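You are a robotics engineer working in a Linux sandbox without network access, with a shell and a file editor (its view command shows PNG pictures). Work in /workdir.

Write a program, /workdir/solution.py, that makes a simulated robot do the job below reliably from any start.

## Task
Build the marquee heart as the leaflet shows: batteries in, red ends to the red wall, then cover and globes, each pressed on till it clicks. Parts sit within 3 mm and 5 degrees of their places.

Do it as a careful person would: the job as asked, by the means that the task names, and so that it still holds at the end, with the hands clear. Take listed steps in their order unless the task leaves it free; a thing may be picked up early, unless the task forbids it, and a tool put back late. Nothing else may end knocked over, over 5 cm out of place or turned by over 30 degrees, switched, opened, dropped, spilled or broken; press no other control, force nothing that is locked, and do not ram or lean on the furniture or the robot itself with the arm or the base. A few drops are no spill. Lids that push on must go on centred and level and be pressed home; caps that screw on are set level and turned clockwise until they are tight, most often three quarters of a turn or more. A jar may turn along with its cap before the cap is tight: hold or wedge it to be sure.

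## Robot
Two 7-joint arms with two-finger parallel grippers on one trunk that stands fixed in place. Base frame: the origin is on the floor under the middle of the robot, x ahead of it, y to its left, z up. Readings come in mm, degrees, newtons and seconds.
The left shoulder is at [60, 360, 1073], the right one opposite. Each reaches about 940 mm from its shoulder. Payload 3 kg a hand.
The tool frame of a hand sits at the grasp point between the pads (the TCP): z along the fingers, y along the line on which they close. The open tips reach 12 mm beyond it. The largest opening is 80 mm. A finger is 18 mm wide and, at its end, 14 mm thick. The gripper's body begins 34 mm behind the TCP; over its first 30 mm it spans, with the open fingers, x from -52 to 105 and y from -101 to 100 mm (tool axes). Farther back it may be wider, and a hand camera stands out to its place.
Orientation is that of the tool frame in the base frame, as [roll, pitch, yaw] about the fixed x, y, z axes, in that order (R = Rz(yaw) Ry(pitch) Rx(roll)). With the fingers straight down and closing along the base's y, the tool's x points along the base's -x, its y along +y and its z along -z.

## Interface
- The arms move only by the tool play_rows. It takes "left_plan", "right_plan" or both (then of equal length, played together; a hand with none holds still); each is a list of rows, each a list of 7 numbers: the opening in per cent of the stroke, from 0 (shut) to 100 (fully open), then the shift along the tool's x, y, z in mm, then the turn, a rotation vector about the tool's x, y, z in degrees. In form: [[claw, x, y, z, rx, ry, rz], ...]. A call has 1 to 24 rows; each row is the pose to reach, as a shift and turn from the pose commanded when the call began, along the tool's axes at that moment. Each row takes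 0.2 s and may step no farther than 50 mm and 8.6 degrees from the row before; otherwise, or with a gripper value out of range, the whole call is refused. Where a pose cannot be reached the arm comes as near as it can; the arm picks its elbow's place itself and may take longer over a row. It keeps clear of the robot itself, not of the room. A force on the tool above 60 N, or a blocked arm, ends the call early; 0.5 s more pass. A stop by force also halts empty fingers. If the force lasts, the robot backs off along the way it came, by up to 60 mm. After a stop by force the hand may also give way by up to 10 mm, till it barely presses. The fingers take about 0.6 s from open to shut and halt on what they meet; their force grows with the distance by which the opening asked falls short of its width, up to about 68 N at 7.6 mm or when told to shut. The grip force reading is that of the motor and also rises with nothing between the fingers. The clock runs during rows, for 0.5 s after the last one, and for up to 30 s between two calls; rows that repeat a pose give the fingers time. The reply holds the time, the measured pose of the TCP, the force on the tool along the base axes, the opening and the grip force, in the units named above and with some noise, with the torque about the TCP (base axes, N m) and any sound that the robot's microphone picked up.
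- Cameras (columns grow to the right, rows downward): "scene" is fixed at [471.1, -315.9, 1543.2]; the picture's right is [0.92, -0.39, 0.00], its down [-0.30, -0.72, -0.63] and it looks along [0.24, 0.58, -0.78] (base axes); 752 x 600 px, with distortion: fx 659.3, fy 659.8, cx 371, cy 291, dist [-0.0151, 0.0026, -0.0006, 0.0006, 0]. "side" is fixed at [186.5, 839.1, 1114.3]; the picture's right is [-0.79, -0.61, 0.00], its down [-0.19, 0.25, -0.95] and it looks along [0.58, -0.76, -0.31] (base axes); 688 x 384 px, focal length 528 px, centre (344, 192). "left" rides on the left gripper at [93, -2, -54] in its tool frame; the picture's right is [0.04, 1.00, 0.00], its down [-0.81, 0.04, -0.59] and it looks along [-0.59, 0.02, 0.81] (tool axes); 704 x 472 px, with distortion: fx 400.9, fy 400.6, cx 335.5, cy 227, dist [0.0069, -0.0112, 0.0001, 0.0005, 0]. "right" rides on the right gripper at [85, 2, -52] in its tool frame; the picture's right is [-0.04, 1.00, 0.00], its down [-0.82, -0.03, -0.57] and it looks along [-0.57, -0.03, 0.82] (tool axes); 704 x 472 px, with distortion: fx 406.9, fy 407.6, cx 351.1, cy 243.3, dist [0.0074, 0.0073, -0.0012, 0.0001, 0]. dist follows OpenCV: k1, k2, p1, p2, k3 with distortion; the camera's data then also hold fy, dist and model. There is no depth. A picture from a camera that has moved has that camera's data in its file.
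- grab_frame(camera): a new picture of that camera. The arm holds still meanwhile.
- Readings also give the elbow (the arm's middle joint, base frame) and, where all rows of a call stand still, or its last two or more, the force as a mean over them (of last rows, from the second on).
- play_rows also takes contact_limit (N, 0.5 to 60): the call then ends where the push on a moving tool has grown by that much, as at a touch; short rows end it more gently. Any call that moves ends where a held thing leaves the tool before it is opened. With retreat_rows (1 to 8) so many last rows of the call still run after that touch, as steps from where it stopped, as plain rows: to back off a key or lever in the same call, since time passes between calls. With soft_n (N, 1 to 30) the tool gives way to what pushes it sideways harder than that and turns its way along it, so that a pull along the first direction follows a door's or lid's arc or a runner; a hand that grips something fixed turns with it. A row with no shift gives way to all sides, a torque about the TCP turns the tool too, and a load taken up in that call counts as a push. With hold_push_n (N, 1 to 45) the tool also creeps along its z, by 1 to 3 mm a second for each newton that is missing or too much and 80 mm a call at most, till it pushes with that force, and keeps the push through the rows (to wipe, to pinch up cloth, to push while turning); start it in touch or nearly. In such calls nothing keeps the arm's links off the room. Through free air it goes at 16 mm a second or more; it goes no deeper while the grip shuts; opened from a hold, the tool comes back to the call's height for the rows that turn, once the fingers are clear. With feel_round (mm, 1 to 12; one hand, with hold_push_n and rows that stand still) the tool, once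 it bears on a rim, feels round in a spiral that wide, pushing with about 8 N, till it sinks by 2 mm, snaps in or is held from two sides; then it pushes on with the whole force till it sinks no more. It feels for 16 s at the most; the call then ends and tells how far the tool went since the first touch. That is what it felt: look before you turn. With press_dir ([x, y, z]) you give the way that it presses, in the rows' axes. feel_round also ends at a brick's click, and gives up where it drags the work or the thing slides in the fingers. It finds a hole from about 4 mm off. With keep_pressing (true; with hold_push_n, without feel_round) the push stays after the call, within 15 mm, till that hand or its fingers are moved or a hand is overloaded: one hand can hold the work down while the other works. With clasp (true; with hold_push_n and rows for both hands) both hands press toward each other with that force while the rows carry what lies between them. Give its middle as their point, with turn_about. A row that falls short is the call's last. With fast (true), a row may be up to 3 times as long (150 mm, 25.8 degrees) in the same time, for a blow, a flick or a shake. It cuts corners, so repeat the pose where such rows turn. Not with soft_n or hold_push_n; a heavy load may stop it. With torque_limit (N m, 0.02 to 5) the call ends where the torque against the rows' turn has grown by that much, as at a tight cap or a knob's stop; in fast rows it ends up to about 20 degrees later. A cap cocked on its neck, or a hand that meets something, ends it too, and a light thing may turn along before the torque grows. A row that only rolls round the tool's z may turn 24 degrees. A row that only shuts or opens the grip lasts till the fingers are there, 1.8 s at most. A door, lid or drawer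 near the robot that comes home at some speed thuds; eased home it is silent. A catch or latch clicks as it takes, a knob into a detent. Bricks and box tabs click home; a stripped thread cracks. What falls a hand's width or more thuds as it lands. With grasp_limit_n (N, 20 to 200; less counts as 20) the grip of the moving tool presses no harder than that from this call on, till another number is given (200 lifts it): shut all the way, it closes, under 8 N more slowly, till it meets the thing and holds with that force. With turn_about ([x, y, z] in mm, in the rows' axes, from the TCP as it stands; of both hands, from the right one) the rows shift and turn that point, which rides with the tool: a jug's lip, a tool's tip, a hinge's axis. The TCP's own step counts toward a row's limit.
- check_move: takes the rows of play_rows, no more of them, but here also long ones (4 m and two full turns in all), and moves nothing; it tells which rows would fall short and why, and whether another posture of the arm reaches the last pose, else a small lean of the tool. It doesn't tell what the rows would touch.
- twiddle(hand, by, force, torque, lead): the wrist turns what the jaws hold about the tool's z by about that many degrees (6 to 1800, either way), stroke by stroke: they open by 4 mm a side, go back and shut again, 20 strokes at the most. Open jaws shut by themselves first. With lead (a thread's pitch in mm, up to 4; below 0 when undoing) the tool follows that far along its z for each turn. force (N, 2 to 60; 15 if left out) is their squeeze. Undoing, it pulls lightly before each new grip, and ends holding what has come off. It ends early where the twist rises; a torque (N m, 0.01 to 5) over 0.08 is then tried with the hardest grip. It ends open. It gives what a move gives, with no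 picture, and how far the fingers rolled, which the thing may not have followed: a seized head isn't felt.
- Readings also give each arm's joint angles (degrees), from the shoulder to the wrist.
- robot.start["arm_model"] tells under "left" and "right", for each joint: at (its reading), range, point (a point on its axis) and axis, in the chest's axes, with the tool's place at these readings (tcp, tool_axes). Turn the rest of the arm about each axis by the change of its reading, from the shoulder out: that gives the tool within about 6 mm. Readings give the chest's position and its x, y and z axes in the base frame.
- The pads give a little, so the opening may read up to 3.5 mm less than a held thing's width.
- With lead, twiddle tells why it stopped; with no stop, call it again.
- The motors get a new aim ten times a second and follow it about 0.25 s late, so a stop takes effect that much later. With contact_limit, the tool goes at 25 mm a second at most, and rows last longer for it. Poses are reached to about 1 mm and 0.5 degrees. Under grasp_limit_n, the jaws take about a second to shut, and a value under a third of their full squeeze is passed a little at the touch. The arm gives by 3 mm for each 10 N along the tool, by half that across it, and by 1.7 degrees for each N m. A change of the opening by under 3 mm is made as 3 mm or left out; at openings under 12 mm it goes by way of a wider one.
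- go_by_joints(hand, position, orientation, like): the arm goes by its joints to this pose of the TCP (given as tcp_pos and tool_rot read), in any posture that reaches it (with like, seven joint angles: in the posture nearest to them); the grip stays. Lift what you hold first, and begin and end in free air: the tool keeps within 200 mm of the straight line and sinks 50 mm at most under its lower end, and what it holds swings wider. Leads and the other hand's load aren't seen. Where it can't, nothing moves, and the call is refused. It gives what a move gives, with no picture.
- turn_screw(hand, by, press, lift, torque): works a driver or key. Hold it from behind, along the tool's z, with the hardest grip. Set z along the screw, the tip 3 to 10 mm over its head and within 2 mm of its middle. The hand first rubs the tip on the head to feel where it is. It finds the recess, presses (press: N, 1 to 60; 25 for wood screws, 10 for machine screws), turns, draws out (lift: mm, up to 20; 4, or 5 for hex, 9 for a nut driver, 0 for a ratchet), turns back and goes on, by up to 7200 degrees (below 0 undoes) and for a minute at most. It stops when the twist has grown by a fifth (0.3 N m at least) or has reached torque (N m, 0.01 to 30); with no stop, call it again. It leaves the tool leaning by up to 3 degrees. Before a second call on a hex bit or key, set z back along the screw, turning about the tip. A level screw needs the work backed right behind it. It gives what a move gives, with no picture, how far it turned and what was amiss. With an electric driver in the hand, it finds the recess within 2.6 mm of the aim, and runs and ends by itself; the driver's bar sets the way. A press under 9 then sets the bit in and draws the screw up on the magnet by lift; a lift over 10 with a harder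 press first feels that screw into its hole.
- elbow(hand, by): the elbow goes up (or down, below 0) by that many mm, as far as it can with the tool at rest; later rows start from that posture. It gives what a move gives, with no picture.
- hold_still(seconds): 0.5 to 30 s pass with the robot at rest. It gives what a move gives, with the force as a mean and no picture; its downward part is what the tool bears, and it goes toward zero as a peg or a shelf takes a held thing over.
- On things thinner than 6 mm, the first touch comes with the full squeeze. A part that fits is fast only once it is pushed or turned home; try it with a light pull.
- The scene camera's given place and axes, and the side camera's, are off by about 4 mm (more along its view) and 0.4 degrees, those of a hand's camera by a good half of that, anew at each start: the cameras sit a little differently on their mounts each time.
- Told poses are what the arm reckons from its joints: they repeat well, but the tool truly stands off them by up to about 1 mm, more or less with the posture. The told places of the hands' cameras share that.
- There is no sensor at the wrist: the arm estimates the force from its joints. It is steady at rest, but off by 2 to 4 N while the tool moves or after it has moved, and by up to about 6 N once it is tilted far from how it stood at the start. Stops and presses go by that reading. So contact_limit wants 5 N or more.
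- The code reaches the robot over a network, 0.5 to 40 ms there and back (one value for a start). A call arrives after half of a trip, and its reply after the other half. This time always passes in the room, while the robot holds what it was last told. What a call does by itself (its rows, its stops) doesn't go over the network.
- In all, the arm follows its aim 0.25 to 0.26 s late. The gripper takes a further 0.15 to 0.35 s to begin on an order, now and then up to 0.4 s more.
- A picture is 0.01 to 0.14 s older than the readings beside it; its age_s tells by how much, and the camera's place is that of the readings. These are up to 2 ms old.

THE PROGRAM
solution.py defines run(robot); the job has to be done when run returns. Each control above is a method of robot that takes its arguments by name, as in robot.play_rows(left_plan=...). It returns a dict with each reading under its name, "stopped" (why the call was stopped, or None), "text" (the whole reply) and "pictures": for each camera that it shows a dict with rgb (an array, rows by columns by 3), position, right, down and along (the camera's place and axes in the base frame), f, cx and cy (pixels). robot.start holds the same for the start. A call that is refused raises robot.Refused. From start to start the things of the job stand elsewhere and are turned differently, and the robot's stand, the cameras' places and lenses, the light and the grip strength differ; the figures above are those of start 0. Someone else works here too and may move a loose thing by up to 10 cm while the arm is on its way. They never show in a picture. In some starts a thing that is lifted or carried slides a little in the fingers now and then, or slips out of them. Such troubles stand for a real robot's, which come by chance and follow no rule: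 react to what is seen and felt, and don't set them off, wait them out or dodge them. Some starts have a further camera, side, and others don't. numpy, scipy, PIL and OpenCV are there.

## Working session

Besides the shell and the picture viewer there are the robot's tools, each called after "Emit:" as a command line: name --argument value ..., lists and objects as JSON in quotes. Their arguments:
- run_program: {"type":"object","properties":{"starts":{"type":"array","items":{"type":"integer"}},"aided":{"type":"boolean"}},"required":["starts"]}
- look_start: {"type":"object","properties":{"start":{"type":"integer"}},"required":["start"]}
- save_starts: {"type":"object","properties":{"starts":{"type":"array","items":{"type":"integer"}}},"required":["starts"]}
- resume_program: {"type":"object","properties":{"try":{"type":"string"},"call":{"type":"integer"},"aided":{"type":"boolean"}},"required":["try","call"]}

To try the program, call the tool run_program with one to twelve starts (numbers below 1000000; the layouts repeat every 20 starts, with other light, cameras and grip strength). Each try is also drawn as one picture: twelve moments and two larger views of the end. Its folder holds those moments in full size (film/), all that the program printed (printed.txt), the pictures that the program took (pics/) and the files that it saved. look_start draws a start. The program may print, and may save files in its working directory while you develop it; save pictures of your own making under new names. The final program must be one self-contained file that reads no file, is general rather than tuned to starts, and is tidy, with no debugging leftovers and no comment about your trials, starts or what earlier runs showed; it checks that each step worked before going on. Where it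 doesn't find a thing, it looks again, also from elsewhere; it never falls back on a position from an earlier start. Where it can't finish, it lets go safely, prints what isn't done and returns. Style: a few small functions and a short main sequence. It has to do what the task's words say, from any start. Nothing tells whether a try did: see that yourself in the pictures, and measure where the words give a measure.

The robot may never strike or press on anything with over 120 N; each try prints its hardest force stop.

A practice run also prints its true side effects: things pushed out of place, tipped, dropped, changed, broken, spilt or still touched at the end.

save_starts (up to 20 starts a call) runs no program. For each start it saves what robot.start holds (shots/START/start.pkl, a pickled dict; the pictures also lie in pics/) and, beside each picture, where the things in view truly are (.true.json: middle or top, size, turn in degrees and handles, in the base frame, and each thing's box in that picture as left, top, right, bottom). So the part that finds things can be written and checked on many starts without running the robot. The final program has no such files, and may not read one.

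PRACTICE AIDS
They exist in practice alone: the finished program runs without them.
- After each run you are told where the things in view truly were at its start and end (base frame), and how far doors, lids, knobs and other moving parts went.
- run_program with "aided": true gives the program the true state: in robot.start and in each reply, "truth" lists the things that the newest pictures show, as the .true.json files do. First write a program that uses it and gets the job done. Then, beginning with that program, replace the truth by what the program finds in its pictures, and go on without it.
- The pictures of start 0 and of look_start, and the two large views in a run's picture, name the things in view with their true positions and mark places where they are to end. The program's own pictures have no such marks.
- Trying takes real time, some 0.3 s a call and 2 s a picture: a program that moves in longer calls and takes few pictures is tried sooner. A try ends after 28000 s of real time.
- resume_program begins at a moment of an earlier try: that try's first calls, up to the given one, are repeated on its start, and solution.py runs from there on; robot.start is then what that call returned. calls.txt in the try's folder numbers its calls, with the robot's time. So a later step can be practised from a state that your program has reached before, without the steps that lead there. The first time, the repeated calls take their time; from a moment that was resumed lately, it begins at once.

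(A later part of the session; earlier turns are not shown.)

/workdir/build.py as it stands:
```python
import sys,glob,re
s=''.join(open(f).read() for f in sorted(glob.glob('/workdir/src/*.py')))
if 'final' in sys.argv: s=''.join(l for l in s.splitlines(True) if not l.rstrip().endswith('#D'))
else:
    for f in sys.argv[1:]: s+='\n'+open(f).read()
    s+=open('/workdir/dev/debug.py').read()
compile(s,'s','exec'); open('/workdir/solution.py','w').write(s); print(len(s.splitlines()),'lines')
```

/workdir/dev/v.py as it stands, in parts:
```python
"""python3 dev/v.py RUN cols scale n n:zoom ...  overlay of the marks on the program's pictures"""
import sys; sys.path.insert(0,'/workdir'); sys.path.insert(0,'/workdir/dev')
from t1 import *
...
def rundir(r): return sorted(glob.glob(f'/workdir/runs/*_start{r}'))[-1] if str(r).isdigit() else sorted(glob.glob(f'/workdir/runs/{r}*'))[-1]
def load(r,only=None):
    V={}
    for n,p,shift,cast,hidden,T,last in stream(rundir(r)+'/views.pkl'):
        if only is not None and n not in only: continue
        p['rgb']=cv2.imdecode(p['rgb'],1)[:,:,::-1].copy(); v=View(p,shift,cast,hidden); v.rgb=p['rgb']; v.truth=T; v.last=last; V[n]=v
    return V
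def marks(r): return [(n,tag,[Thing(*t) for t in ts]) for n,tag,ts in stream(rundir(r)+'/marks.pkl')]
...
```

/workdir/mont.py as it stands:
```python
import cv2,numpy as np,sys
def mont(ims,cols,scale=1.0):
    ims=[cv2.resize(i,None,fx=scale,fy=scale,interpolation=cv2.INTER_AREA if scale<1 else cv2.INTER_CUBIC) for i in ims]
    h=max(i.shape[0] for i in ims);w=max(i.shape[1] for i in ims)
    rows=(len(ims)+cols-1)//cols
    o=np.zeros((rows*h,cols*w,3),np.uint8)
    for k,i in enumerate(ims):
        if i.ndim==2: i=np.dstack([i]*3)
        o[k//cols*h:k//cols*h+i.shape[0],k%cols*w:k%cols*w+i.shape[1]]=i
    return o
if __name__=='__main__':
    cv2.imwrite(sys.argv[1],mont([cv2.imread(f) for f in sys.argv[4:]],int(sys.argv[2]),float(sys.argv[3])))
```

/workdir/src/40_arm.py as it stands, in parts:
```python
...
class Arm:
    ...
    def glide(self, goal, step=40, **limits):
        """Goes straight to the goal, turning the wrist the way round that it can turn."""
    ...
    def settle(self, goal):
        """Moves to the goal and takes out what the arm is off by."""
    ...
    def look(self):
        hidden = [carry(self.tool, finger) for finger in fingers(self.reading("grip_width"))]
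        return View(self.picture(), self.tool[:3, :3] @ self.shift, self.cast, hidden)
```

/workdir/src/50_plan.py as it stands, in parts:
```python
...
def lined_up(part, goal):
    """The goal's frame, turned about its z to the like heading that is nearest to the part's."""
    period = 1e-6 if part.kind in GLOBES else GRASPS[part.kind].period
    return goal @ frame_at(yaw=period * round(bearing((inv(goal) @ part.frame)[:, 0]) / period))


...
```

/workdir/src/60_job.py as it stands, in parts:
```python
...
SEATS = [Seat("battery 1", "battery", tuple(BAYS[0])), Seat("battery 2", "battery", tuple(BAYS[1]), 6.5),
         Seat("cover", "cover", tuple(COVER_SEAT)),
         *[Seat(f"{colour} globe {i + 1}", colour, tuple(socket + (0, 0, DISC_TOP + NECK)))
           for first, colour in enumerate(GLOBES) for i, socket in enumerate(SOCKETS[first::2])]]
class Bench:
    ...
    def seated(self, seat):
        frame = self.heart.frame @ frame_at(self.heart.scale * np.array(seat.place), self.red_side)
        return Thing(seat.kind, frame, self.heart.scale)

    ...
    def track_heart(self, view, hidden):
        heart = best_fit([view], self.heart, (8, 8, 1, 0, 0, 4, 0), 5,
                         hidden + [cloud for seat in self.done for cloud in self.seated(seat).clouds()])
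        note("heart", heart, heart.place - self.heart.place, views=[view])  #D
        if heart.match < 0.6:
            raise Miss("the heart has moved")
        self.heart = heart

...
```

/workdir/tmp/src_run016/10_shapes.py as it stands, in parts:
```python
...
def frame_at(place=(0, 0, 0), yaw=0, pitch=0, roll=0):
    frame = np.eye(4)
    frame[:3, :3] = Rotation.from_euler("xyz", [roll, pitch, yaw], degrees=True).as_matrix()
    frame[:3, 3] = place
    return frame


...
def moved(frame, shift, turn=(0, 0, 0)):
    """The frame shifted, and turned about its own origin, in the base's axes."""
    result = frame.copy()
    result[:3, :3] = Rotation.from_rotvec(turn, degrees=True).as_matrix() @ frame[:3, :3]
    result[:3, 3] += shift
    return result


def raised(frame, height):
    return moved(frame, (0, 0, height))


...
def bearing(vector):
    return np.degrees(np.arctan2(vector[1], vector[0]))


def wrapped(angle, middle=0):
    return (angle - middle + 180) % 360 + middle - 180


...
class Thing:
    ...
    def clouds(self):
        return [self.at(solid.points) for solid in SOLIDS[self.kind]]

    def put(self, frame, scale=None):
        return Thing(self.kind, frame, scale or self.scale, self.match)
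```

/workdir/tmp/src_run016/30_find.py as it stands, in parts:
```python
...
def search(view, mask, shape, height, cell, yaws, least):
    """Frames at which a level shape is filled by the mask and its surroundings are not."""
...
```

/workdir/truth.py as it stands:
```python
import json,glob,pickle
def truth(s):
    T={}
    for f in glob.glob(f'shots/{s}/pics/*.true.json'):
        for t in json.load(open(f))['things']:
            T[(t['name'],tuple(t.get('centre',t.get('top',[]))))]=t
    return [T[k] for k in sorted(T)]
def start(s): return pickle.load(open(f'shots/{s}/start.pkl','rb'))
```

```bash
cd /workdir; grep -H "felt" runs/0*/notes.txt | cut -c1-150 | head -40; for d in runs/01[346]_* runs/022_*; do echo -n "$(basename $d) "; grep -A14 "== cover" $d/notes.txt | grep -E " held | press " | head -3 | sed -E 's/^c[0-9]+ t[0-9]+ //; s/cover\[[^]]*\] y[-0-9.]+//; s/ +#[0-9]+//; s/held \[[^]]*\]//' | tr '\n' '|' | cut -c1-190; echo; done
```

```text
runs/013_start118/notes.txt:c108 t135 ** felt [-1.39 -0.93 0.81] 3.0 , -188.0]
runs/014_start201/notes.txt:c115 t148 ** felt [-1.6 -2.3 2.3] 0.40 7, 42.9, -162.6]
runs/022_start204/notes.txt:c115 t160 ** felt [-0.02 -1.14 11.4] 7.9
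runs/022_start204/notes.txt:c159 t258 ** felt [-1.40 -1.9 15.6] 5.6
runs/022_start204/notes.txt:c205 t345 ** felt [-0.73 2.2 10.1] 0.00
runs/022_start204/notes.txt:c249 t440 ** felt [0.08 -0.45 12.3] 5.1
013_start0  [-0.05 -0.23 -0.16]  m0.64 tilt 0.00 54.2| [0.07 -0.08 0.25]  m0.65 tilt 0.00 54.2|press 0.9/2 0.0/7 snap eased -1.5 [-0.50 0.30]|

013_start109  [0.13 -0.22 0.38]  m0.70 tilt 0.00 62.2| [0.42 -0.29 1.49]  m0.74 tilt 0.00 62.2|press -0.1/-1 -0.5/6 -0.5/9 NOCLICK eased 0.90 [-0.30 0.30]|

013_start118  [-0.26 -0.21 -0.96]  m0.91 tilt 0.00 56.0| [0.10 0.13 0.18]  m0.84 tilt 0.00 56.0|press 14.2/1 14.1/8 NOCLICK eased 1.30 [-0.40 -0.30]|

013_start119  [-0.10 -0.09 -0.29]  m0.70 tilt 0.00 64.2| [0.18 0.34 0.56]  m0.73 tilt 0.00 64.2|press 1.8/3 1.7/8 NOCLICK eased 1.20 [-0.20 0.00]|

014_start200  [0.17 -0.20 0.53]  m0.77 tilt 0.00 54.3| [-0.14 -0.27 -0.54]  m0.78 tilt 0.00 54.3|press 1.4/2 1.2/7 NOCLICK eased 0.80 [-0.10 0.30]|

014_start201  [-0.01 0.04 -0.14]  m0.74 tilt 0.00 56.1| [-0.01 -0.02 -0.12]  m0.79 tilt 0.00 56.1|press 11.9/-1 10.9/4 10.6/9 NOCLICK eased 0.70 [-0.80 0.60]|

014_start202  [0.14 -0.11 0.47]  m0.92 tilt 0.00 55.9| [0.07 -0.15 0.20]  m0.94 tilt 0.00 55.9|press 0.4/3 0.2/8 NOCLICK eased 1.30 [0.60 0.00]|

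014_start203  [-0.04 -0.03 -0.04]  m0.63 tilt 0.00 64.8| [-0.07 0.20 -0.06]  m0.63 tilt 0.00 64.8|press 3.0/6 2.9/7 NOCLICK eased 1.40 [0.20 0.20]|

014_start204  [0.03 -0.18 0.10]  m0.62 tilt 0.00 54.1| [0.03 0.33 -0.09]  m0.69 tilt 0.00 54.1|press 13.6/0 10.8/2 5.3/-1 1.3/2 1.1/9 NOCLICK eased -0.20 [-4.4 -1.6]|

014_start205  [0.56 0.07 2.2]  m0.79 tilt 0.00 55.7| [0.11 0.51 0.30]  m0.68 tilt 0.00 55.7|press 2.3/5 2.3/6 2.2/8 NOCLICK eased 2.8 [-0.10 -0.10]|

014_start206  [-0.15 -0.14 -0.58]  m0.78 tilt 0.00 63.5| [-0.07 0.11 -0.11]  m0.82 tilt 0.00 63.5|press 2.1/4 2.0/8 NOCLICK eased 1.40 [-0.30 0.40]|

014_start207  [0.03 0.21 0.10]  m0.77 tilt 0.00 64.2| [0.01 0.00 0.03]  m0.74 tilt 0.00 64.2|press 1.2/4 1.1/9 NOCLICK eased 0.60 [1.30 -0.40]|

014_start208  [0.07 0.16 0.27]  m0.79 tilt 0.00 65.0| [0.04 -0.13 0.15]  m0.73 tilt 0.00 65.0|press 1.2/5 1.2/9 NOCLICK eased 0.90 [0.10 -0.70]|

014_start209  [0.09 0.17 0.31]  m0.69 tilt 0.00 62.5| [0.01 -0.15 0.16]  m0.72 tilt 0.00 62.5|press 1.5/5 1.4/7 NOCLICK eased 0.90 [0.50 -0.10]|

014_start210  [0.17 0.23 0.62]  m0.96 tilt 0.00 64.4| [0.01 0.08 0.02]  m0.92 tilt 0.00 64.4|press 1.4/3 0.9/8 NOCLICK eased 0.10 [-0.10 0.10]|

014_start211  [-0.10 -0.01 -0.34]  m0.71 tilt 0.00 61.8| [0.06 0.10 0.15]  m0.73 tilt 0.00 61.8|press 1.5/2 1.3/8 NOCLICK eased 0.20 [0.00 -0.30]|

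016_start212  [0.05 0.31 0.18]  m0.67 tilt 0.00 65.8| [0.40 -0.27 1.7]  m0.72 tilt 0.00 65.8|press 0.3/-1 -0.0/7 NOCLICK eased 0.00 [0.00 0.00]|

016_start213  [-0.09 0.00 -0.37]  m0.86 tilt 0.00 53.4| [0.03 -0.08 0.03]  m0.72 tilt 0.00 53.4|press 1.0/3 0.9/8 NOCLICK eased 0.60 [0.40 0.20]|

016_start214  [-0.14 0.03 -0.54]  m0.97 tilt 0.00 53.4| [0.09 -0.02 0.26]  m0.93 tilt 0.00 53.4|press -0.0/0 -0.0/7 -0.0/12 snap eased 0.50 [0.50 0.20]|

016_start215  [-0.03 0.33 -0.14]  m0.66 tilt 0.00 56.8| [0.03 -0.10 0.10]  m0.86 tilt 0.00 56.8|press 1.3/2 1.2/8 NOCLICK eased 0.30 [0.10 0.50]|

016_start216  [0.09 -0.09 0.34]  m0.93 tilt 0.00 54.0| [0.02 0.09 0.03]  m0.99 tilt 0.00 54.0|press 1.0/-0 0.8/8 NOCLICK eased 0.80 [-0.20 0.10]|

016_start217  [0.35 0.16 1.29]  m0.67 tilt 0.00 55.9| [0.03 -0.18 0.24]  m0.71 tilt 0.00 55.9|press 0.9/3 0.8/9 NOCLICK eased 1.20 [0.70 -0.20]|

016_start218  [-0.15 0.08 -0.54]  m0.81 tilt 0.00 56.3| [0.01 0.03 0.09]  m0.87 tilt 0.00 56.3|press 1.8/4 1.8/8 NOCLICK eased 1.20 [0.10 0.10]|

016_start219  [-0.18 -0.19 -0.62]  m0.80 tilt 0.00 63.8| [-0.10 0.20 -0.37]  m0.84 tilt 0.00 63.8|press 2.1/7 NOCLICK eased 2.8 [0.80 0.80]|

016_start220  [-0.11 -0.05 -0.35]  m0.82 tilt 0.00 54.7| [0.03 -0.16 0.22]  m0.88 tilt 0.00 54.7|press 1.0/2 -0.1/8 -0.1/12 snap eased -2.1 [0.60 -0.20]|

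016_start221  [0.09 0.12 0.25]  m0.67 tilt 0.00 56.1| [0.03 -0.15 0.06]  m0.70 tilt 0.00 56.1|press 0.7/2 0.6/7 NOCLICK eased 1.40 [-0.30 0.10]|

016_start222  [0.08 0.07 0.27]  m0.93 tilt 0.00 55.8| [0.18 -0.26 0.44]  m0.90 tilt 0.00 55.8|press 0.9/-1 0.8/6 NOCLICK eased 1.7 [-0.20 0.10]|

016_start223  [-0.00 -0.23 -0.03]  m0.63 tilt 0.00 65.0| [-0.03 0.01 -0.14]  m0.67 tilt 0.00 65.0|press 1.3/0 0.2/7 0.2/14 snap eased -3.1 [0.10 -0.60]|

022_start204  [-0.13 -0.28 -0.42]  m0.70 tilt 0.00 54.1| [0.04 0.35 -0.05]  m0.74 tilt 0.00 54.1|press 13.7/-1 13.6/5 13.5/13 NOCLICK eased [-0.90 -0.60]|

022_start214  [-0.07 0.12 -0.28]  m0.99 tilt 0.00 53.4| [0.07 -0.29 0.18]  m0.98 tilt 0.00 53.4|press 0.8/2 -0.3/6 snap eased [-0.70 -0.70]|

022_start216  [-0.06 0.15 -0.16]  m0.98 tilt 0.00 54.0| [0.07 -0.05 0.33]  m0.99 tilt 0.00 54.0|press 1.6/1 1.5/8 NOCLICK eased [0.00 0.00]|

022_start219  [0.08 -0.14 0.44]  m0.80 tilt 0.00 63.5| [-0.13 0.05 -0.43]  m0.82 tilt 0.00 63.5|press 2.6/4 1.4/6 snap eased [-0.20 -0.60]|

022_start224  [-0.22 0.06 -0.72]  m0.88 tilt 0.00 54.2| [-0.02 0.18 0.08]  m0.91 tilt 0.00 54.2|press 1.3/1 1.2/7 NOCLICK eased [0.00 -0.10]|

022_start225  [0.15 -0.19 0.63]  m0.66 tilt 0.00 56.3| [0.17 0.26 0.37]  m0.48 tilt 0.00 56.3|press 0.7/1 -0.5/6 snap eased [-0.80 -0.60]|

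022_start226  [-0.28 0.17 -0.87]  m0.69 tilt 0.00 63.4| [-0.04 -0.16 0.02]  m0.81 tilt 0.00 63.4|press 3.3/8 3.2/12 NOCLICK eased [-0.20 0.00]|

022_start227  [0.14 0.18 0.50]  m0.79 tilt 0.00 63.7| [-0.11 -0.15 -0.44]  m0.81 tilt 0.00 63.7|press 1.2/2 1.1/8 NOCLICK eased [0.10 -0.30]|
```

```bash
cd /workdir && python3 dev/v.py 022_start204 2 1.3 25:2:320:380 73:2:320:380 23:2 26:4:330:260
```

```text
(no output)
```

View /workdir/tmp/a.png

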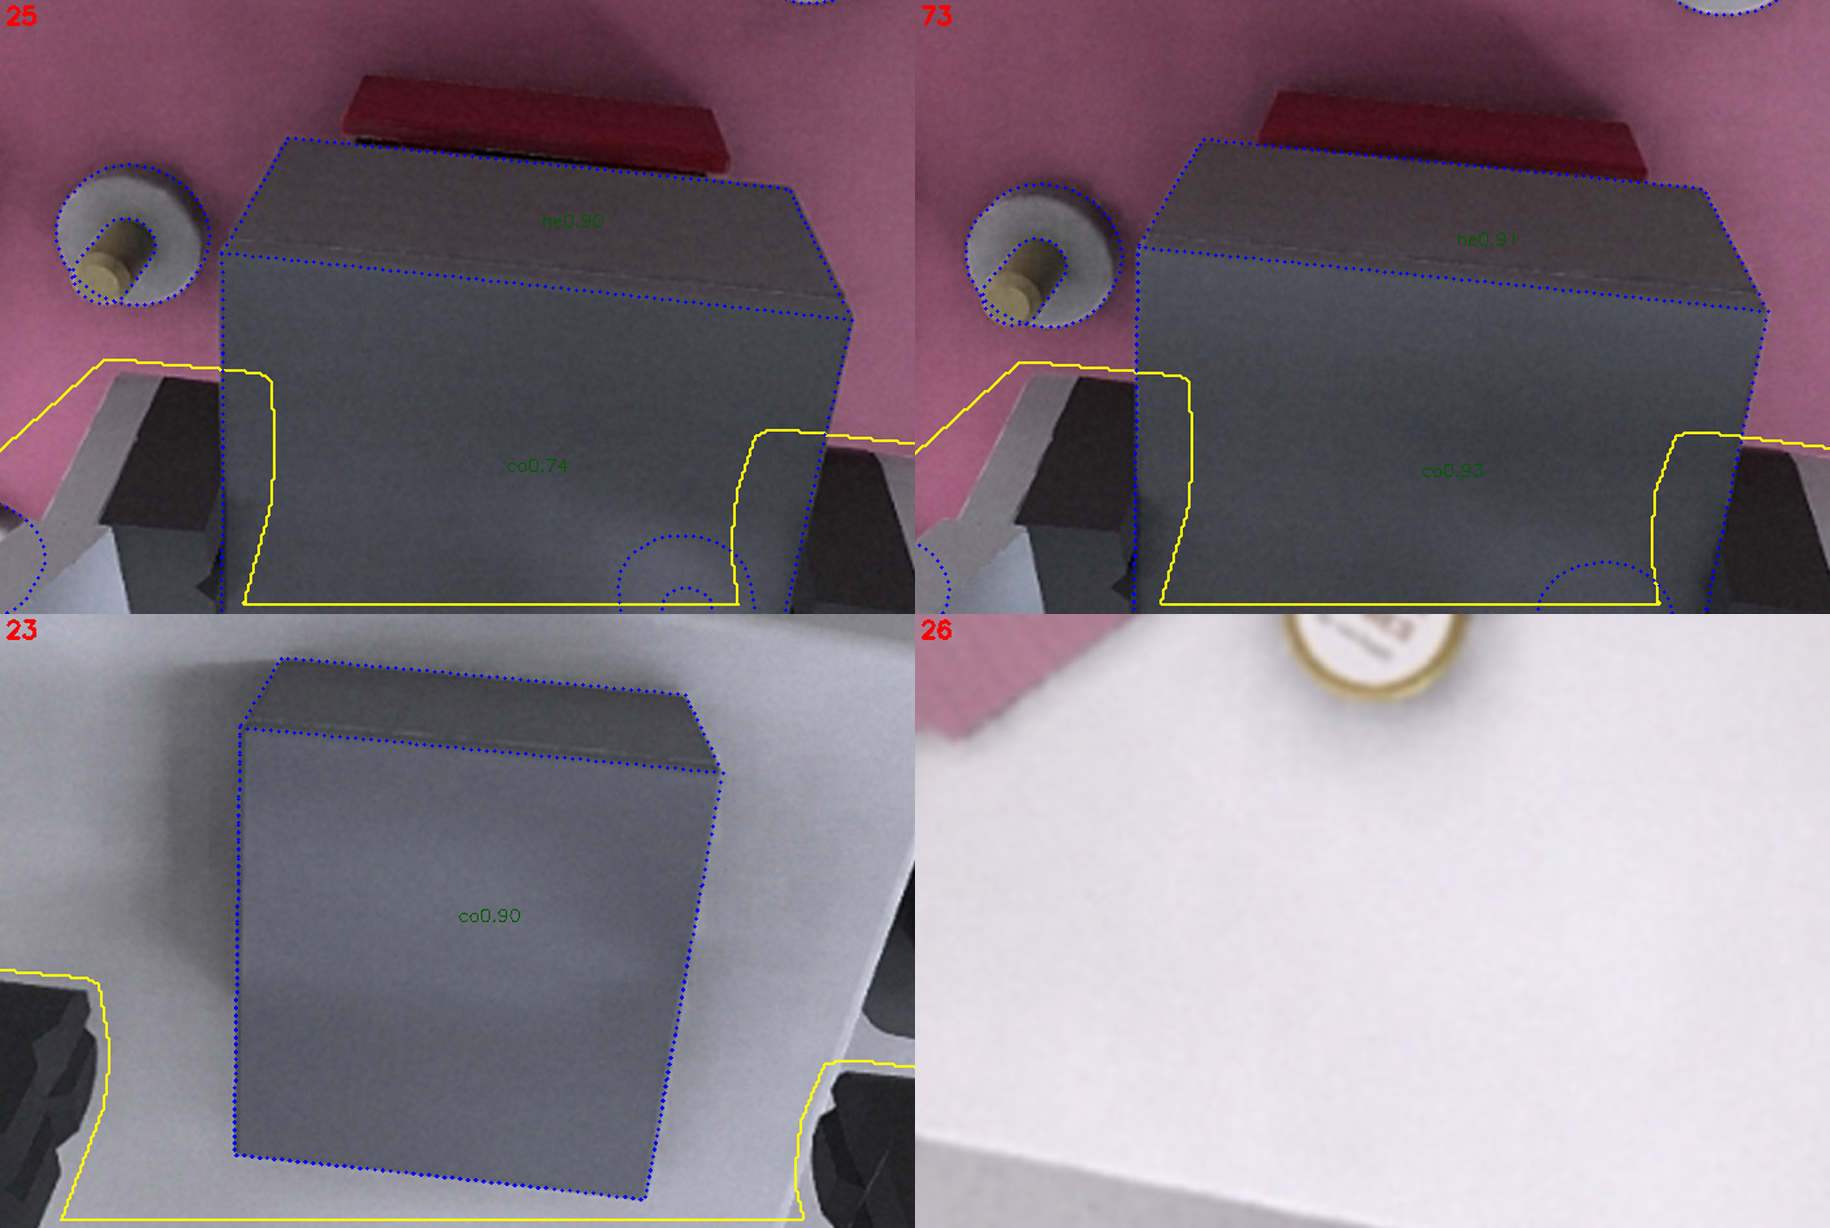

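```bash
cd /workdir && cat dev/m7.py; cat dev/m6.py; sed -n 105,116p runs/022_start204/calls.txt | cut -c1-150; cat dev/t1.py | head -40
```

```text
def run(robot):
    bench = Bench(robot); L, A = bench.arms
    A.opening = 0; first = A.tool; axes = frame_at(yaw=bearing(first[:, 0]))[:3, :3]; rest = -1
    for hi in (26, 28, 30, 32, 34, 36, 38, 44, 50):
        log = []
        for target in [hi - 6, hi] * 8:
            was = A.clicked
            ok = A.bear(min(target - A.push + rest, 8))
            d = (A.tool - first)[:3, 3] @ axes
            if target == hi or not ok or was != A.clicked: log.append(f"{A.push - rest:.0f}({d[0]:.1f},{d[2]:.1f})" + 'CLICK' * (A.clicked and not was) + 'STOP' * (not ok))
            if d[2] < -6: break
        print(*log, A.reading('grip_width'))
        if d[2] < -6: break
def run(robot):
    bench = Bench(robot)
    bench.wake(); bench.survey()
    for seat, (up, part_way) in zip(SEATS[3:], [(0, 0), (30, 0), (50, .15), (50, .5), (10, .02), (50, 0), (50, .8), (50, .3)]):
        part, plan = bench.choose(seat)
        arm = bench.pick(part, plan)
        arm.move(raised(arm.tool, up * .5))
        start = arm.tool
        way = (plan.place - start)[:3, 3] * (1, 1, 0)
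        arm.move(moved(start, way * max(part_way - .1, 0) + (0, 0, up * .5)))
        arm.opening = 60
        arm.glide(moved(arm.tool, way * min(part_way, .3) + (0, 0, 10)))
        arm.held = None
        arm.play([arm.tool] * 10)
        note("drop", seat.name, up, part_way, arm.tool[:3, 3], views=[bench.look_at(arm, arm.tool[:3, 3] * (1, 1, 0) + (0, 0, 750), 150)])
        print(seat.name, [(t['name'][0], t['centre'], t.get('tilt')) for t in _LOG['truth'] if 'globe' in t['name'] and t.get('tilt', 0) > 10])
    bench.survey()
    bench.leave()
105 135.5 s play_rows
106 135.5 s grab_frame
107 136.8 s play_rows
108 137.6 s play_rows
109 138.3 s play_rows
110 138.3 s grab_frame
111 139.4 s play_rows
112 141.5 s play_rows
113 142.4 s play_rows
114 143.2 s play_rows
115 159.9 s play_rows
116 160.6 s play_rows
import sys,glob,pickle,time; sys.path.insert(0,'.')
exec(''.join(open(f).read() for f in sorted(glob.glob('src/[123]*.py'))))
from truth import truth,start
from mont import mont
np.set_printoptions(precision=1,suppress=True,linewidth=170)
def draw(v,rgb,things,k=1):
    im=cv2.resize(rgb[:,:,::-1],None,fx=k,fy=k,interpolation=cv2.INTER_CUBIC)
    e=cv2.resize((v.free-cv2.erode(v.free,np.ones((3,3)))),None,fx=k,fy=k)>.7; im[e]=(0,255,255)
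    for t in things:
        for c in t.clouds():
            for p in outline(v,c)[1]: cv2.circle(im,tuple(np.rint((p+.5)*k-.5).astype(int)),0 if k==1 else 1,(255,0,0) if t.match>.5 else (0,0,255),-1)
        cv2.putText(im,f'{t.kind[:2]}{t.match:.2f}',tuple((v.project(t.place)*k).astype(int)),0,.45,(0,90,0),1)
    return im
if __name__=='__main__':
  if sys.argv[1]=='pads':
    D=[]
    for s in range(40):
        st=start(s)
        for h in ('left','right'):
            p=st['pictures'][h]; r=st[h+'_tool_rot']; tool=frame_at(st[h+'_tcp_pos'],r[2],r[1],r[0])
            d,m=camera_shift(View(p,0,colour_cast(p['rgb']),[]),tool,80); D.append([*d,m])
    D=np.array(D); np.set_printoptions(precision=2); print(D.mean(0),D.std(0),np.sort(D[:,3])[:10])
    for s in range(40,50):
        L=pickle.load(open(f'runs/005_start{s}/log.pkl','rb'))
        for h in ('left','right'):
            D=[]
            for l in L:
                if l['side']!=h: continue
                tool=np.eye(4);tool[:3,:3]=l['rot'];tool[:3,3]=l['pos']
                d,m=camera_shift(View(l['pic'],0,np.ones(3),[]),tool,l['w']); D.append([*d,m])
            print(s,h,np.median(D,0),np.ptp(D,axis=0))
  else:
    ims=[]
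    for s in map(int,sys.argv[1:]):
        L=pickle.load(open(f'runs/005_start{s}/log.pkl','rb')); T=truth(s%20)+truth(s%20+20)+[t for l in L for t in l['truth']]
        H=[t for t in T if t['name']=='marquee heart'][0]; sc=H['size'][0]/265
        heart=Thing('heart',frame_at(np.array(H['centre'])-[0,0,12.75*sc],H['yaw']),sc); cal={}
        for l in L:
            tool=np.eye(4);tool[:3,:3]=l['rot'];tool[:3,3]=l['pos']; p=l['pic']
            if l['side'] not in cal:
```

```bash
cd /workdir && cat > dev/mk8.py <<'EOF'
"""python3 dev/mk8.py RUN -> dev/m8.py: probes the cover's clearance; prints the call to resume from"""
import sys,re; sys.path.insert(0,'/workdir/dev')
from v import *
r=sys.argv[1]; T=open(rundir(r)+'/notes.txt').read()
part=T[T.index('== cover'):]; side=part.split()[2]
part=part[:part.index(' goal ')+6]
n=int(re.findall(r' held .*#(\d+)',part)[-1]); call=re.findall(r'c(\d+) t\d+ goal',part)[0]
shift,_,cast=[[float(x) for x in g.split()] for g in re.findall(r'\[([^]]*)\]',re.search(r'shift '+side+'.*',T)[0])]
M={tag:ts[0] for m,tag,ts in marks(r) if m==n}; v=load(r,[n])[n]
tool=frame_at(v.last[side+'_tcp_pos'],*v.last[side+'_tool_rot'][::-1])
open('/workdir/dev/m8.py','w').write(f'''
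def run(robot):
    b = Bench(robot); A = b.arms[{int(side=='right')}]; A.shift, A.cast, A.opening = np.array({shift}), np.array({cast}), 0
    b.heart = Thing("heart", np.array({M['heart'].frame.tolist()}), {M['heart'].scale}); b.red_side = 0; b.done = SEATS[:2]
    A.held = Thing("cover", np.array({(inv(tool)@M['held'].frame).tolist()}), b.heart.scale)
    for axis in (0, 1):
        out = []
        for d in (-3, -2.25, -1.5, -0.75, 0, 0.75, 1.5, 2.25, 3):
            held = A.held
            was = b.heart.place
            b.track_heart(A.look(), held.put(A.tool @ held.frame).clouds())
            tool = lined_up(held.put(A.tool @ held.frame), b.seated(SEATS[2]).frame) @ inv(held.frame)
            axes = frame_at(yaw=bearing(tool[:, 0]))[:3, :3]
            off = np.zeros(3) if axis == 0 else np.array([mid, 0, 0]); off[axis] = d
            goal = moved(tool, axes @ off)
            A.settle(raised(goal, 19))
            A.glide(raised(goal, 6), 1, contact_limit=5)
            e = (A.tool - tool)[:3, 3] @ axes
            out.append((d, e[2]))
            print("xy"[axis], d, "at", e.round(1), "heart had moved", ((b.heart.place - was) @ axes).round(1))
            A.glide(raised(A.tool, 24 - e[2]), 4)
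        ok = [d for d, z in out if z < 8]
        mid = np.mean(ok) if ok else 0
    print("heading in heart", wrapped(bearing(tool[:, 0]) - bearing(b.heart.frame[:, 0])))
''')
print(rundir(r),call)
EOF
python3 dev/mk8.py 022_start204 && python3 build.py dev/m8.py
```

```text
/workdir/runs/022_start204 111
1115 lines
```

Emit:
resume_program --try "022_start204" --call 111

```text
start 204: the program ran to its end; ended at 243 s after 100 calls; force stops 0; side effects: mh cover is still touched; picture: runs/023_start204/film.png
truly, at the start (base frame, mm): battery middle [618.0, 28.0, 745.0], turned -137.0 degrees; battery middle [645.0, -1.0, 745.0], turned -137.0 degrees; battery cover middle [485.0, -454.0, 741.0], turned 81.0 degrees; white globe middle [748.0, 53.0, 755.0], turned -92.0 degrees; white globe middle [760.0, -4.0, 755.0], turned -25.0 degrees; white globe middle [806.0, 65.0, 755.0], turned -39.0 degrees; white globe middle [817.0, 7.0, 755.0], turned -91.0 degrees; gold globe middle [632.0, -410.0, 755.0], turned 20.0 degrees; gold globe middle [634.0, -468.0, 755.0], turned 17.0 degrees; gold globe middle [691.0, -408.0, 755.0], turned -31.0 degrees; gold globe middle [693.0, -466.0, 755.0], turned -35.0 degrees; battery rest middle [631.0, 14.0, 738.0], turned -137.0 degrees; globe holder middle [783.0, 30.0, 736.0], turned -79.0 degrees; globe holder middle [662.0, -438.0, 736.0], turned -88.0 degrees; marquee heart middle [668.0, -207.0, 743.0], turned -55.0 degrees; sugar tin middle [784.0, 264.0, 739.0], turned -125.0 degrees
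truly, at the end (base frame, mm): battery middle [663.0, -209.0, 752.0], turned -54.0 degrees; battery middle [686.0, -193.0, 753.0], turned -55.0 degrees; battery cover middle [677.0, -199.0, 777.0], turned 126.0 degrees; white globe middle [748.0, 53.0, 755.0], turned -92.0 degrees; white globe middle [760.0, -4.0, 755.0], turned -25.0 degrees; white globe middle [806.0, 65.0, 755.0], turned -39.0 degrees; white globe middle [817.0, 7.0, 755.0], turned -91.0 degrees; gold globe middle [632.0, -410.0, 755.0], turned 20.0 degrees; gold globe middle [634.0, -468.0, 755.0], turned 17.0 degrees; gold globe middle [691.0, -408.0, 755.0], turned -31.0 degrees; gold globe middle [693.0, -466.0, 755.0], turned -35.0 degrees; marquee heart middle [671.0, -204.0, 743.0], turned -54.0 degrees; battery rest middle [631.0, 14.0, 738.0], turned -137.0 degrees; globe holder middle [662.0, -438.0, 736.0], turned -88.0 degrees; globe holder middle [783.0, 30.0, 736.0], turned -79.0 degrees; leaflet middle [992.0, -328.0, 863.0], turned -120.0 degrees
truly, parts that move: pink mailer front wall turns from 90 (shut) to 0 (open) degrees: 0 at the start, 0 to 0 on the way, 0 at the end; pink mailer left front ear turns from 90 (shut) to 0 (open) degrees: -0 at the start, -0 to -0 on the way, -0 at the end; pink mailer right front ear turns from 90 (shut) to 0 (open) degrees: -0 at the start, -0 to -0 on the way, -0 at the end
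x -3 at [-2.8  0.7 14.5] heart had moved [-0.4  0.5 -0.2]
x -2.25 at [-2.2  0.  14.2] heart had moved [ 0.4 -0.5  0.3]
x -1.5 at [-1.8  0.4 13.7] heart had moved [-0.2  0.2 -0. ]
x -0.75 at [-0.9 -0.6  6. ] heart had moved [-0.1  0.1 -0. ]
x 0 at [ 0.6  0.3 13.8] heart had moved [-0.2 -0.1  0. ]
x 0.75 at [ 0.3  0.5 13.9] heart had moved [-0.  -0.1 -0. ]
x 1.5 at [ 1.3 -0.3 13.8] heart had moved [0.2 0.  0.1]
x 2.25 at [ 2.  0. 14.] heart had moved [ 0.   0.3 -0. ]
x 3 at [ 2.8  0.4 13.9] heart had moved [-0.2 -0.3 -0. ]
y -3 at [-0.6 -2.6 13.6] heart had moved [-0.2  0.1  0.2]
y -2.25 at [-1.1 -1.8 14.1] heart had moved [ 0.2  0.1 -0.4]
y -1.5 at [-1.3 -1.9  5.6] heart had moved [ 0.1  0.1 -0.4]
y -0.75 at [-0.8 -0.7  5.8] heart had moved [-0.4 -1.2  1.5]
y 0 at [-0.9 -0.  14.2] heart had moved [-0.1 -0.3 -1.3]
y 0.75 at [-0.7  0.9 13.9] heart had moved [0.1 0.  0.1]
y 1.5 at [-1.1  2.  14. ] heart had moved [0.  0.1 0.1]
y 2.25 at [-1.2  2.4 14. ] heart had moved [0.3 0.2 0.1]
y 3 at [-0.4  2.8 13.5] heart had moved [0.2 0.3 0.6]
heading in heart 0.1895031499597053
```

```bash
cd /workdir && python3 - <<'EOF'
s=open('dev/mk8.py').read()
i=s.index("    for axis in (0, 1):"); j=s.index('    print("heading in heart"')
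s=s[:i]+'''    held = A.held; good = []; bad = []; first = b.heart
    for dy in (-1.8, -.9, 0, .9, 1.8):
        row = ''
        for dx in (-1.8, -.9, 0, .9, 1.8):
            tool = lined_up(held.put(A.tool @ held.frame), b.seated(SEATS[2]).frame) @ inv(held.frame)
            axes = frame_at(yaw=bearing(tool[:, 0]))[:3, :3]
            goal = moved(tool, axes @ (dx, dy, 0))
            A.settle(raised(goal, 17))
            A.glide(raised(goal, 8), .6, contact_limit=5)
            e = (A.tool - tool)[:3, 3] @ axes
            (good if e[2] < 9.5 else bad).append(e.round(1).tolist()); row += ' %2.0f' % e[2]
            A.glide(raised(A.tool, 18 - e[2]), 4)
        A.settle(raised(tool, 24.7))
        b.track_heart(A.look(), held.put(A.tool @ held.frame).clouds())
        print(row, ((b.heart.place - first.place) @ axes).round(1))
    print(np.mean(good, 0).round(1), np.min(good, 0), np.max(good, 0), A.side)
'''+s[j:]
open('dev/mk8.py','w').write(s)
EOF
python3 dev/mk8.py 014_start201 && python3 build.py dev/m8.py
```

```text
/workdir/runs/014_start201 110
1113 lines
```

Emit:
resume_program --try "014_start201" --call 110

```text
start 201: the program ran to its end; ended at 152 s after 13 calls; force stops 0; side effects: mh cover is still touched; picture: runs/024_start201/film.png
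truly, at the start (base frame, mm): battery middle [607.0, -99.0, 760.0], turned 81.0 degrees; battery middle [565.0, -93.0, 760.0], turned 81.0 degrees; battery cover middle [592.0, 401.0, 756.0], turned 18.0 degrees; white globe middle [790.0, -88.0, 770.0], turned -12.0 degrees; white globe middle [776.0, -29.0, 770.0], turned 22.0 degrees; white globe middle [776.0, 434.0, 770.0], turned -153.0 degrees; white globe middle [717.0, -43.0, 770.0], turned -107.0 degrees; gold globe middle [802.0, 379.0, 770.0], turned 56.0 degrees; gold globe middle [731.0, -102.0, 770.0], turned 121.0 degrees; gold globe middle [747.0, 353.0, 770.0], turned -30.0 degrees; gold globe middle [721.0, 408.0, 770.0], turned -95.0 degrees; battery rest middle [586.0, -96.0, 752.0], turned 81.0 degrees; pink mailer right front ear middle [482.0, 785.0, 746.0], turned to -0.0 degrees (shut 90.0, open 0.0); pink mailer right inner wall middle [520.0, 667.0, 746.0], turned to 0.0 degrees (shut 90.0, open 0.0); pink mailer right wall top middle [538.0, 699.0, 746.0], turned to 0.0 degrees (shut 90.0, open 0.0); pink mailer right outer wall middle [556.0, 731.0, 746.0], turned to -0.0 degrees (shut 90.0, open 0.0)
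truly, at the end (base frame, mm): battery middle [737.0, 146.0, 768.0], turned -31.0 degrees; battery middle [722.0, 122.0, 767.0], turned -31.0 degrees; battery cover middle [730.0, 130.0, 787.0], turned -30.0 degrees; white globe middle [790.0, -88.0, 770.0], turned -12.0 degrees; white globe middle [776.0, -29.0, 770.0], turned 22.0 degrees; white globe middle [776.0, 434.0, 770.0], turned -153.0 degrees; white globe middle [717.0, -43.0, 770.0], turned -107.0 degrees; gold globe middle [802.0, 379.0, 770.0], turned 56.0 degrees; gold globe middle [731.0, -102.0, 770.0], turned 121.0 degrees; gold globe middle [747.0, 353.0, 770.0], turned -30.0 degrees; gold globe middle [721.0, 408.0, 770.0], turned -95.0 degrees; marquee heart middle [727.0, 130.0, 758.0], turned -31.0 degrees; globe holder middle [754.0, -66.0, 751.0], turned -76.0 degrees; globe holder middle [762.0, 393.0, 751.0], turned -65.0 degrees; battery rest middle [585.0, -96.0, 752.0], turned 81.0 degrees; leaflet middle [1063.0, 133.0, 877.0], turned -81.0 degrees
truly, parts that move: pink mailer right front ear turns from 90 (shut) to 0 (open) degrees: -0 at the start, -0 to -0 on the way, -0 at the end; pink mailer right inner wall turns from 90 (shut) to 0 (open) degrees: 0 at the start, 0 to 0 on the way, 0 at the end; pink mailer right wall top turns from 90 (shut) to 0 (open) degrees: 0 at the start, 0 to 0 on the way, 0 at the end; pink mailer right outer wall turns from 90 (shut) to 0 (open) degrees: -0 at the start, -0 to -0 on the way, -0 at the end; pink mailer right back ear turns from 90 (shut) to 0 (open) degrees: 0 at the start, 0 to 0 on the way, 0 at the end; pink mailer right lid wing turns from 90 (shut) to 0 (open) degrees: 0 at the start, 0 to 0 on the way, 0 at the end
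in run
    try: _run(_Spy(robot))
         ~~~~^^^^^^^^^^^^^
  File "solution.py", line 1056, in run
    A.settle(raised(goal, 17))
    ~~~~~~~~^^^^^^^^^^^^^^^^^^
  File "solution.py", line 546, in settle
    raise Miss(f"the {self.side} hand falls short")
<run_path>.Miss: the left hand falls short
```

```bash
cd /workdir && for r in 022_start214 022_start219 022_start225 022_start226 013_start118; do python3 dev/mk8.py $r; cp dev/m8.py dev/m8_${r##*start}.py; done; python3 - <<'EOF'
import re
out=''
for n in (214,219,225,226,118): out+=open(f'dev/m8_{n}.py').read().replace('def run(',f'def run{n}(')
import glob
T={}
for n,r in ((214,'022'),(219,'022'),(225,'022'),(226,'022'),(118,'013')):
    t=open(f'runs/{r}_start{n}/notes.txt').read(); t=t[t.index('== cover'):]; T[n]=[float(x) for x in re.search(r'goal \[([^]]*)\]',t)[1].split()]
out+=f'''
def run(robot):
    T = {T}
    n = min(T, key=lambda n: min(norm(np.subtract(robot.start[s + "_tcp_pos"], T[n])) for s in ("left", "right")))
    globals()[f"run{{n}}"](robot)
'''
open('dev/m8.py','w').write(out)
EOF
python3 build.py dev/m8.py
```

```text
/workdir/runs/022_start214 106
/workdir/runs/022_start219 101
/workdir/runs/022_start225 105
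/workdir/runs/022_start226 112
/workdir/runs/013_start118 104
1206 lines
```

Emit:
resume_program --try "022_start214" --call 106

```text
start 214: the program ran to its end; ended at 276 s after 127 calls; force stops 0; side effects: mh cover is still touched; picture: runs/025_start214/film.png
truly, at the start (base frame, mm): battery middle [586.0, 243.0, 754.0], turned -89.0 degrees; battery middle [625.0, 244.0, 754.0], turned -89.0 degrees; battery cover middle [613.0, -159.0, 750.0], turned 8.0 degrees; white globe middle [724.0, 239.0, 764.0], turned -148.0 degrees; white globe middle [699.0, -213.0, 764.0], turned -20.0 degrees; white globe middle [799.0, 208.0, 764.0], turned 159.0 degrees; white globe middle [756.0, -210.0, 764.0], turned -86.0 degrees; gold globe middle [746.0, 186.0, 764.0], turned 121.0 degrees; gold globe middle [702.0, -270.0, 764.0], turned 123.0 degrees; gold globe middle [760.0, -267.0, 764.0], turned -86.0 degrees; gold globe middle [778.0, 261.0, 764.0], turned -96.0 degrees; battery rest middle [605.0, 244.0, 747.0], turned -89.0 degrees; globe holder middle [729.0, -240.0, 745.0], turned -87.0 degrees; globe holder middle [762.0, 224.0, 745.0], turned -68.0 degrees; marquee heart middle [712.0, -3.0, 752.0], turned -54.0 degrees; sugar tin middle [699.0, 444.0, 749.0], turned -137.0 degrees
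truly, at the end (base frame, mm): battery middle [707.0, -8.0, 761.0], turned -54.0 degrees; battery middle [728.0, 8.0, 761.0], turned -53.0 degrees; battery cover middle [717.0, -1.0, 786.0], turned -54.0 degrees; white globe middle [724.0, 239.0, 764.0], turned -148.0 degrees; white globe middle [699.0, -213.0, 764.0], turned -20.0 degrees; white globe middle [799.0, 208.0, 764.0], turned 159.0 degrees; white globe middle [756.0, -210.0, 764.0], turned -86.0 degrees; gold globe middle [746.0, 186.0, 764.0], turned 121.0 degrees; gold globe middle [702.0, -270.0, 764.0], turned 123.0 degrees; gold globe middle [760.0, -267.0, 764.0], turned -86.0 degrees; gold globe middle [778.0, 261.0, 764.0], turned -96.0 degrees; marquee heart middle [714.0, -2.0, 752.0], turned -54.0 degrees; globe holder middle [762.0, 224.0, 745.0], turned -68.0 degrees; globe holder middle [729.0, -240.0, 745.0], turned -87.0 degrees; battery rest middle [606.0, 244.0, 747.0], turned -89.0 degrees; leaflet middle [1020.0, 117.0, 872.0], turned -102.0 degrees
truly, parts that move: pink mailer right inner wall turns from 90 (shut) to 0 (open) degrees: 0 at the start, 0 to 0 on the way, 0 at the end; pink mailer right front ear turns from 90 (shut) to 0 (open) degrees: -0 at the start, -0 to -0 on the way, -0 at the end; pink mailer front wall turns from 90 (shut) to 0 (open) degrees: 0 at the start, 0 to 0 on the way, 0 at the end; pink mailer right outer wall turns from 90 (shut) to 0 (open) degrees: -0 at the start, -0 to -0 on the way, -0 at the end; pink mailer right wall top turns from 90 (shut) to 0 (open) degrees: 0 at the start, 0 to 0 on the way, 0 at the end
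 13 13 13 13 13 [-0.1  0.  -0. ]
 13  7  8 13 13 [-0.1 -1.3  0. ]
 13 14  8 13 13 [-0.1 -1.6 -0.1]
 13  8 14 14 14 [-0.  -1.4 -0.1]
 13 14 13 14 14 [-0.1 -1.4 -0.3]
[-0.4 -0.3  7.8] [-1.2 -1.2  7.4] [-0.1  1.3  8.4] right
heading in heart 0.061895585413452636
```

Emit:
resume_program --try "022_start219" --call 101

```text
start 219: the program ran to its end; ended at 256 s after 117 calls; force stops 0; side effects: mh cover is still touched; picture: runs/026_start219/film.png
truly, at the start (base frame, mm): battery middle [641.0, 141.0, 753.0], turned -104.0 degrees; battery middle [680.0, 131.0, 753.0], turned -104.0 degrees; battery cover middle [671.0, -286.0, 749.0], turned 103.0 degrees; white globe middle [762.0, -300.0, 763.0], turned -84.0 degrees; white globe middle [803.0, 89.0, 763.0], turned -114.0 degrees; white globe middle [862.0, 100.0, 763.0], turned 67.0 degrees; white globe middle [739.0, -356.0, 763.0], turned 1.0 degrees; gold globe middle [792.0, 148.0, 763.0], turned 123.0 degrees; gold globe middle [794.0, -379.0, 763.0], turned -180.0 degrees; gold globe middle [817.0, -323.0, 763.0], turned -125.0 degrees; gold globe middle [851.0, 159.0, 763.0], turned -91.0 degrees; battery rest middle [660.0, 136.0, 746.0], turned -104.0 degrees; globe holder middle [827.0, 124.0, 744.0], turned -79.0 degrees; globe holder middle [778.0, -340.0, 744.0], turned -112.0 degrees; marquee heart middle [794.0, -49.0, 751.0], turned -129.0 degrees; sugar tin middle [833.0, 345.0, 747.0], turned -115.0 degrees
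truly, at the end (base frame, mm): battery middle [811.0, -65.0, 761.0], turned -129.0 degrees; battery middle [789.0, -47.0, 761.0], turned -130.0 degrees; battery cover middle [800.0, -56.0, 785.0], turned 51.0 degrees; white globe middle [762.0, -300.0, 763.0], turned -84.0 degrees; white globe middle [803.0, 89.0, 763.0], turned -114.0 degrees; white globe middle [862.0, 100.0, 763.0], turned 67.0 degrees; white globe middle [739.0, -356.0, 763.0], turned 1.0 degrees; gold globe middle [792.0, 148.0, 763.0], turned 123.0 degrees; gold globe middle [794.0, -379.0, 763.0], turned -180.0 degrees; gold globe middle [817.0, -323.0, 763.0], turned -125.0 degrees; gold globe middle [851.0, 159.0, 763.0], turned -91.0 degrees; marquee heart middle [797.0, -53.0, 751.0], turned -129.0 degrees; globe holder middle [827.0, 124.0, 744.0], turned -79.0 degrees; battery rest middle [661.0, 136.0, 746.0], turned -105.0 degrees; globe holder middle [778.0, -340.0, 744.0], turned -112.0 degrees; leaflet middle [1053.0, -225.0, 871.0], turned -94.0 degrees
truly, parts that move: pink mailer right inner wall turns from 90 (shut) to 0 (open) degrees: 0 at the start, 0 to 0 on the way, 0 at the end; pink mailer right wall top turns from 90 (shut) to 0 (open) degrees: 0 at the start, 0 to 0 on the way, 0 at the end
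 16 16  8  8 16 [-0.2 -0.9  0.1]
 16 16  7  8 16 [ 0.2 -1.1 -0. ]
 16 16 16  7 16 [ 0.5 -1.1 -0. ]
 16 16 16 16 16 [ 0.5 -0.7  0.2]
 16 15 16 16 16 [ 0.5 -1.   0.1]
[ 0.6 -1.   7.6] [-0.2 -1.9  7. ] [1.9 0.1 8.2] right
heading in heart 89.99835933773835
```

Emit:
resume_program --try "013_start118" --call 104

```text
start 118: the program ran to its end; ended at 270 s after 128 calls; force stops 0; side effects: mh cover is still touched; picture: runs/027_start118/film.png
truly, at the start (base frame, mm): battery middle [638.0, 45.0, 756.0], turned 93.0 degrees; battery middle [679.0, 47.0, 756.0], turned 93.0 degrees; battery cover middle [544.0, -409.0, 753.0], turned 162.0 degrees; white globe middle [684.0, -416.0, 767.0], turned 154.0 degrees; white globe middle [716.0, -495.0, 767.0], turned 151.0 degrees; white globe middle [843.0, 32.0, 767.0], turned -38.0 degrees; white globe middle [740.0, -440.0, 767.0], turned 80.0 degrees; gold globe middle [783.0, 37.0, 767.0], turned 37.0 degrees; gold globe middle [660.0, -472.0, 767.0], turned -74.0 degrees; gold globe middle [838.0, -28.0, 767.0], turned 22.0 degrees; gold globe middle [777.0, -23.0, 767.0], turned 143.0 degrees; battery rest middle [659.0, 46.0, 749.0], turned -87.0 degrees; marquee heart middle [697.0, -155.0, 754.0], turned -146.0 degrees; globe holder middle [810.0, 4.0, 747.0], turned -95.0 degrees; sugar tin middle [749.0, 273.0, 750.0], turned -151.0 degrees
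truly, at the end (base frame, mm): battery middle [710.0, -173.0, 764.0], turned -146.0 degrees; battery middle [694.0, -150.0, 764.0], turned -146.0 degrees; battery cover middle [701.0, -161.0, 789.0], turned -146.0 degrees; white globe middle [684.0, -416.0, 767.0], turned 154.0 degrees; white globe middle [716.0, -495.0, 767.0], turned 151.0 degrees; white globe middle [843.0, 32.0, 767.0], turned -38.0 degrees; white globe middle [740.0, -440.0, 767.0], turned 80.0 degrees; gold globe middle [783.0, 37.0, 767.0], turned 37.0 degrees; gold globe middle [660.0, -472.0, 767.0], turned -74.0 degrees; gold globe middle [838.0, -28.0, 767.0], turned 22.0 degrees; gold globe middle [777.0, -23.0, 767.0], turned 143.0 degrees; marquee heart middle [699.0, -158.0, 754.0], turned -146.0 degrees; globe holder middle [810.0, 4.0, 747.0], turned -95.0 degrees; battery rest middle [660.0, 46.0, 749.0], turned -88.0 degrees; globe holder middle [700.0, -456.0, 747.0], turned -113.0 degrees; leaflet middle [1033.0, -214.0, 874.0], turned -88.0 degrees
truly, parts that move: pink mailer right front ear turns from 90 (shut) to 0 (open) degrees: -0 at the start, -0 to -0 on the way, -0 at the end; pink mailer right inner wall turns from 90 (shut) to 0 (open) degrees: 0 at the start, 0 to 0 on the way, 0 at the end; pink mailer right wall top turns from 90 (shut) to 0 (open) degrees: 0 at the start, 0 to 0 on the way, 0 at the end; pink mailer right outer wall turns from 90 (shut) to 0 (open) degrees: -0 at the start, -0 to -0 on the way, -0 at the end; pink mailer front wall turns from 90 (shut) to 0 (open) degrees: 0 at the start, 0 to 0 on the way, 0 at the end
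 14 14 14 14 14 [-0.  -0.1 -0.1]
  8  9 15 14 14 [-0.6  0.1 -0.2]
 14  9 14 14 14 [-0.8 -0.1 -0.4]
 15 14 14 14 14 [-0.9  0.1 -0.4]
 14 15 14 14 14 [-0.7  0.2 -0.3]
[-1.3 -0.7  8.6] [-1.8 -0.9  8.4] [-0.9 -0.6  8.8] right
heading in heart -179.83084915117195
```

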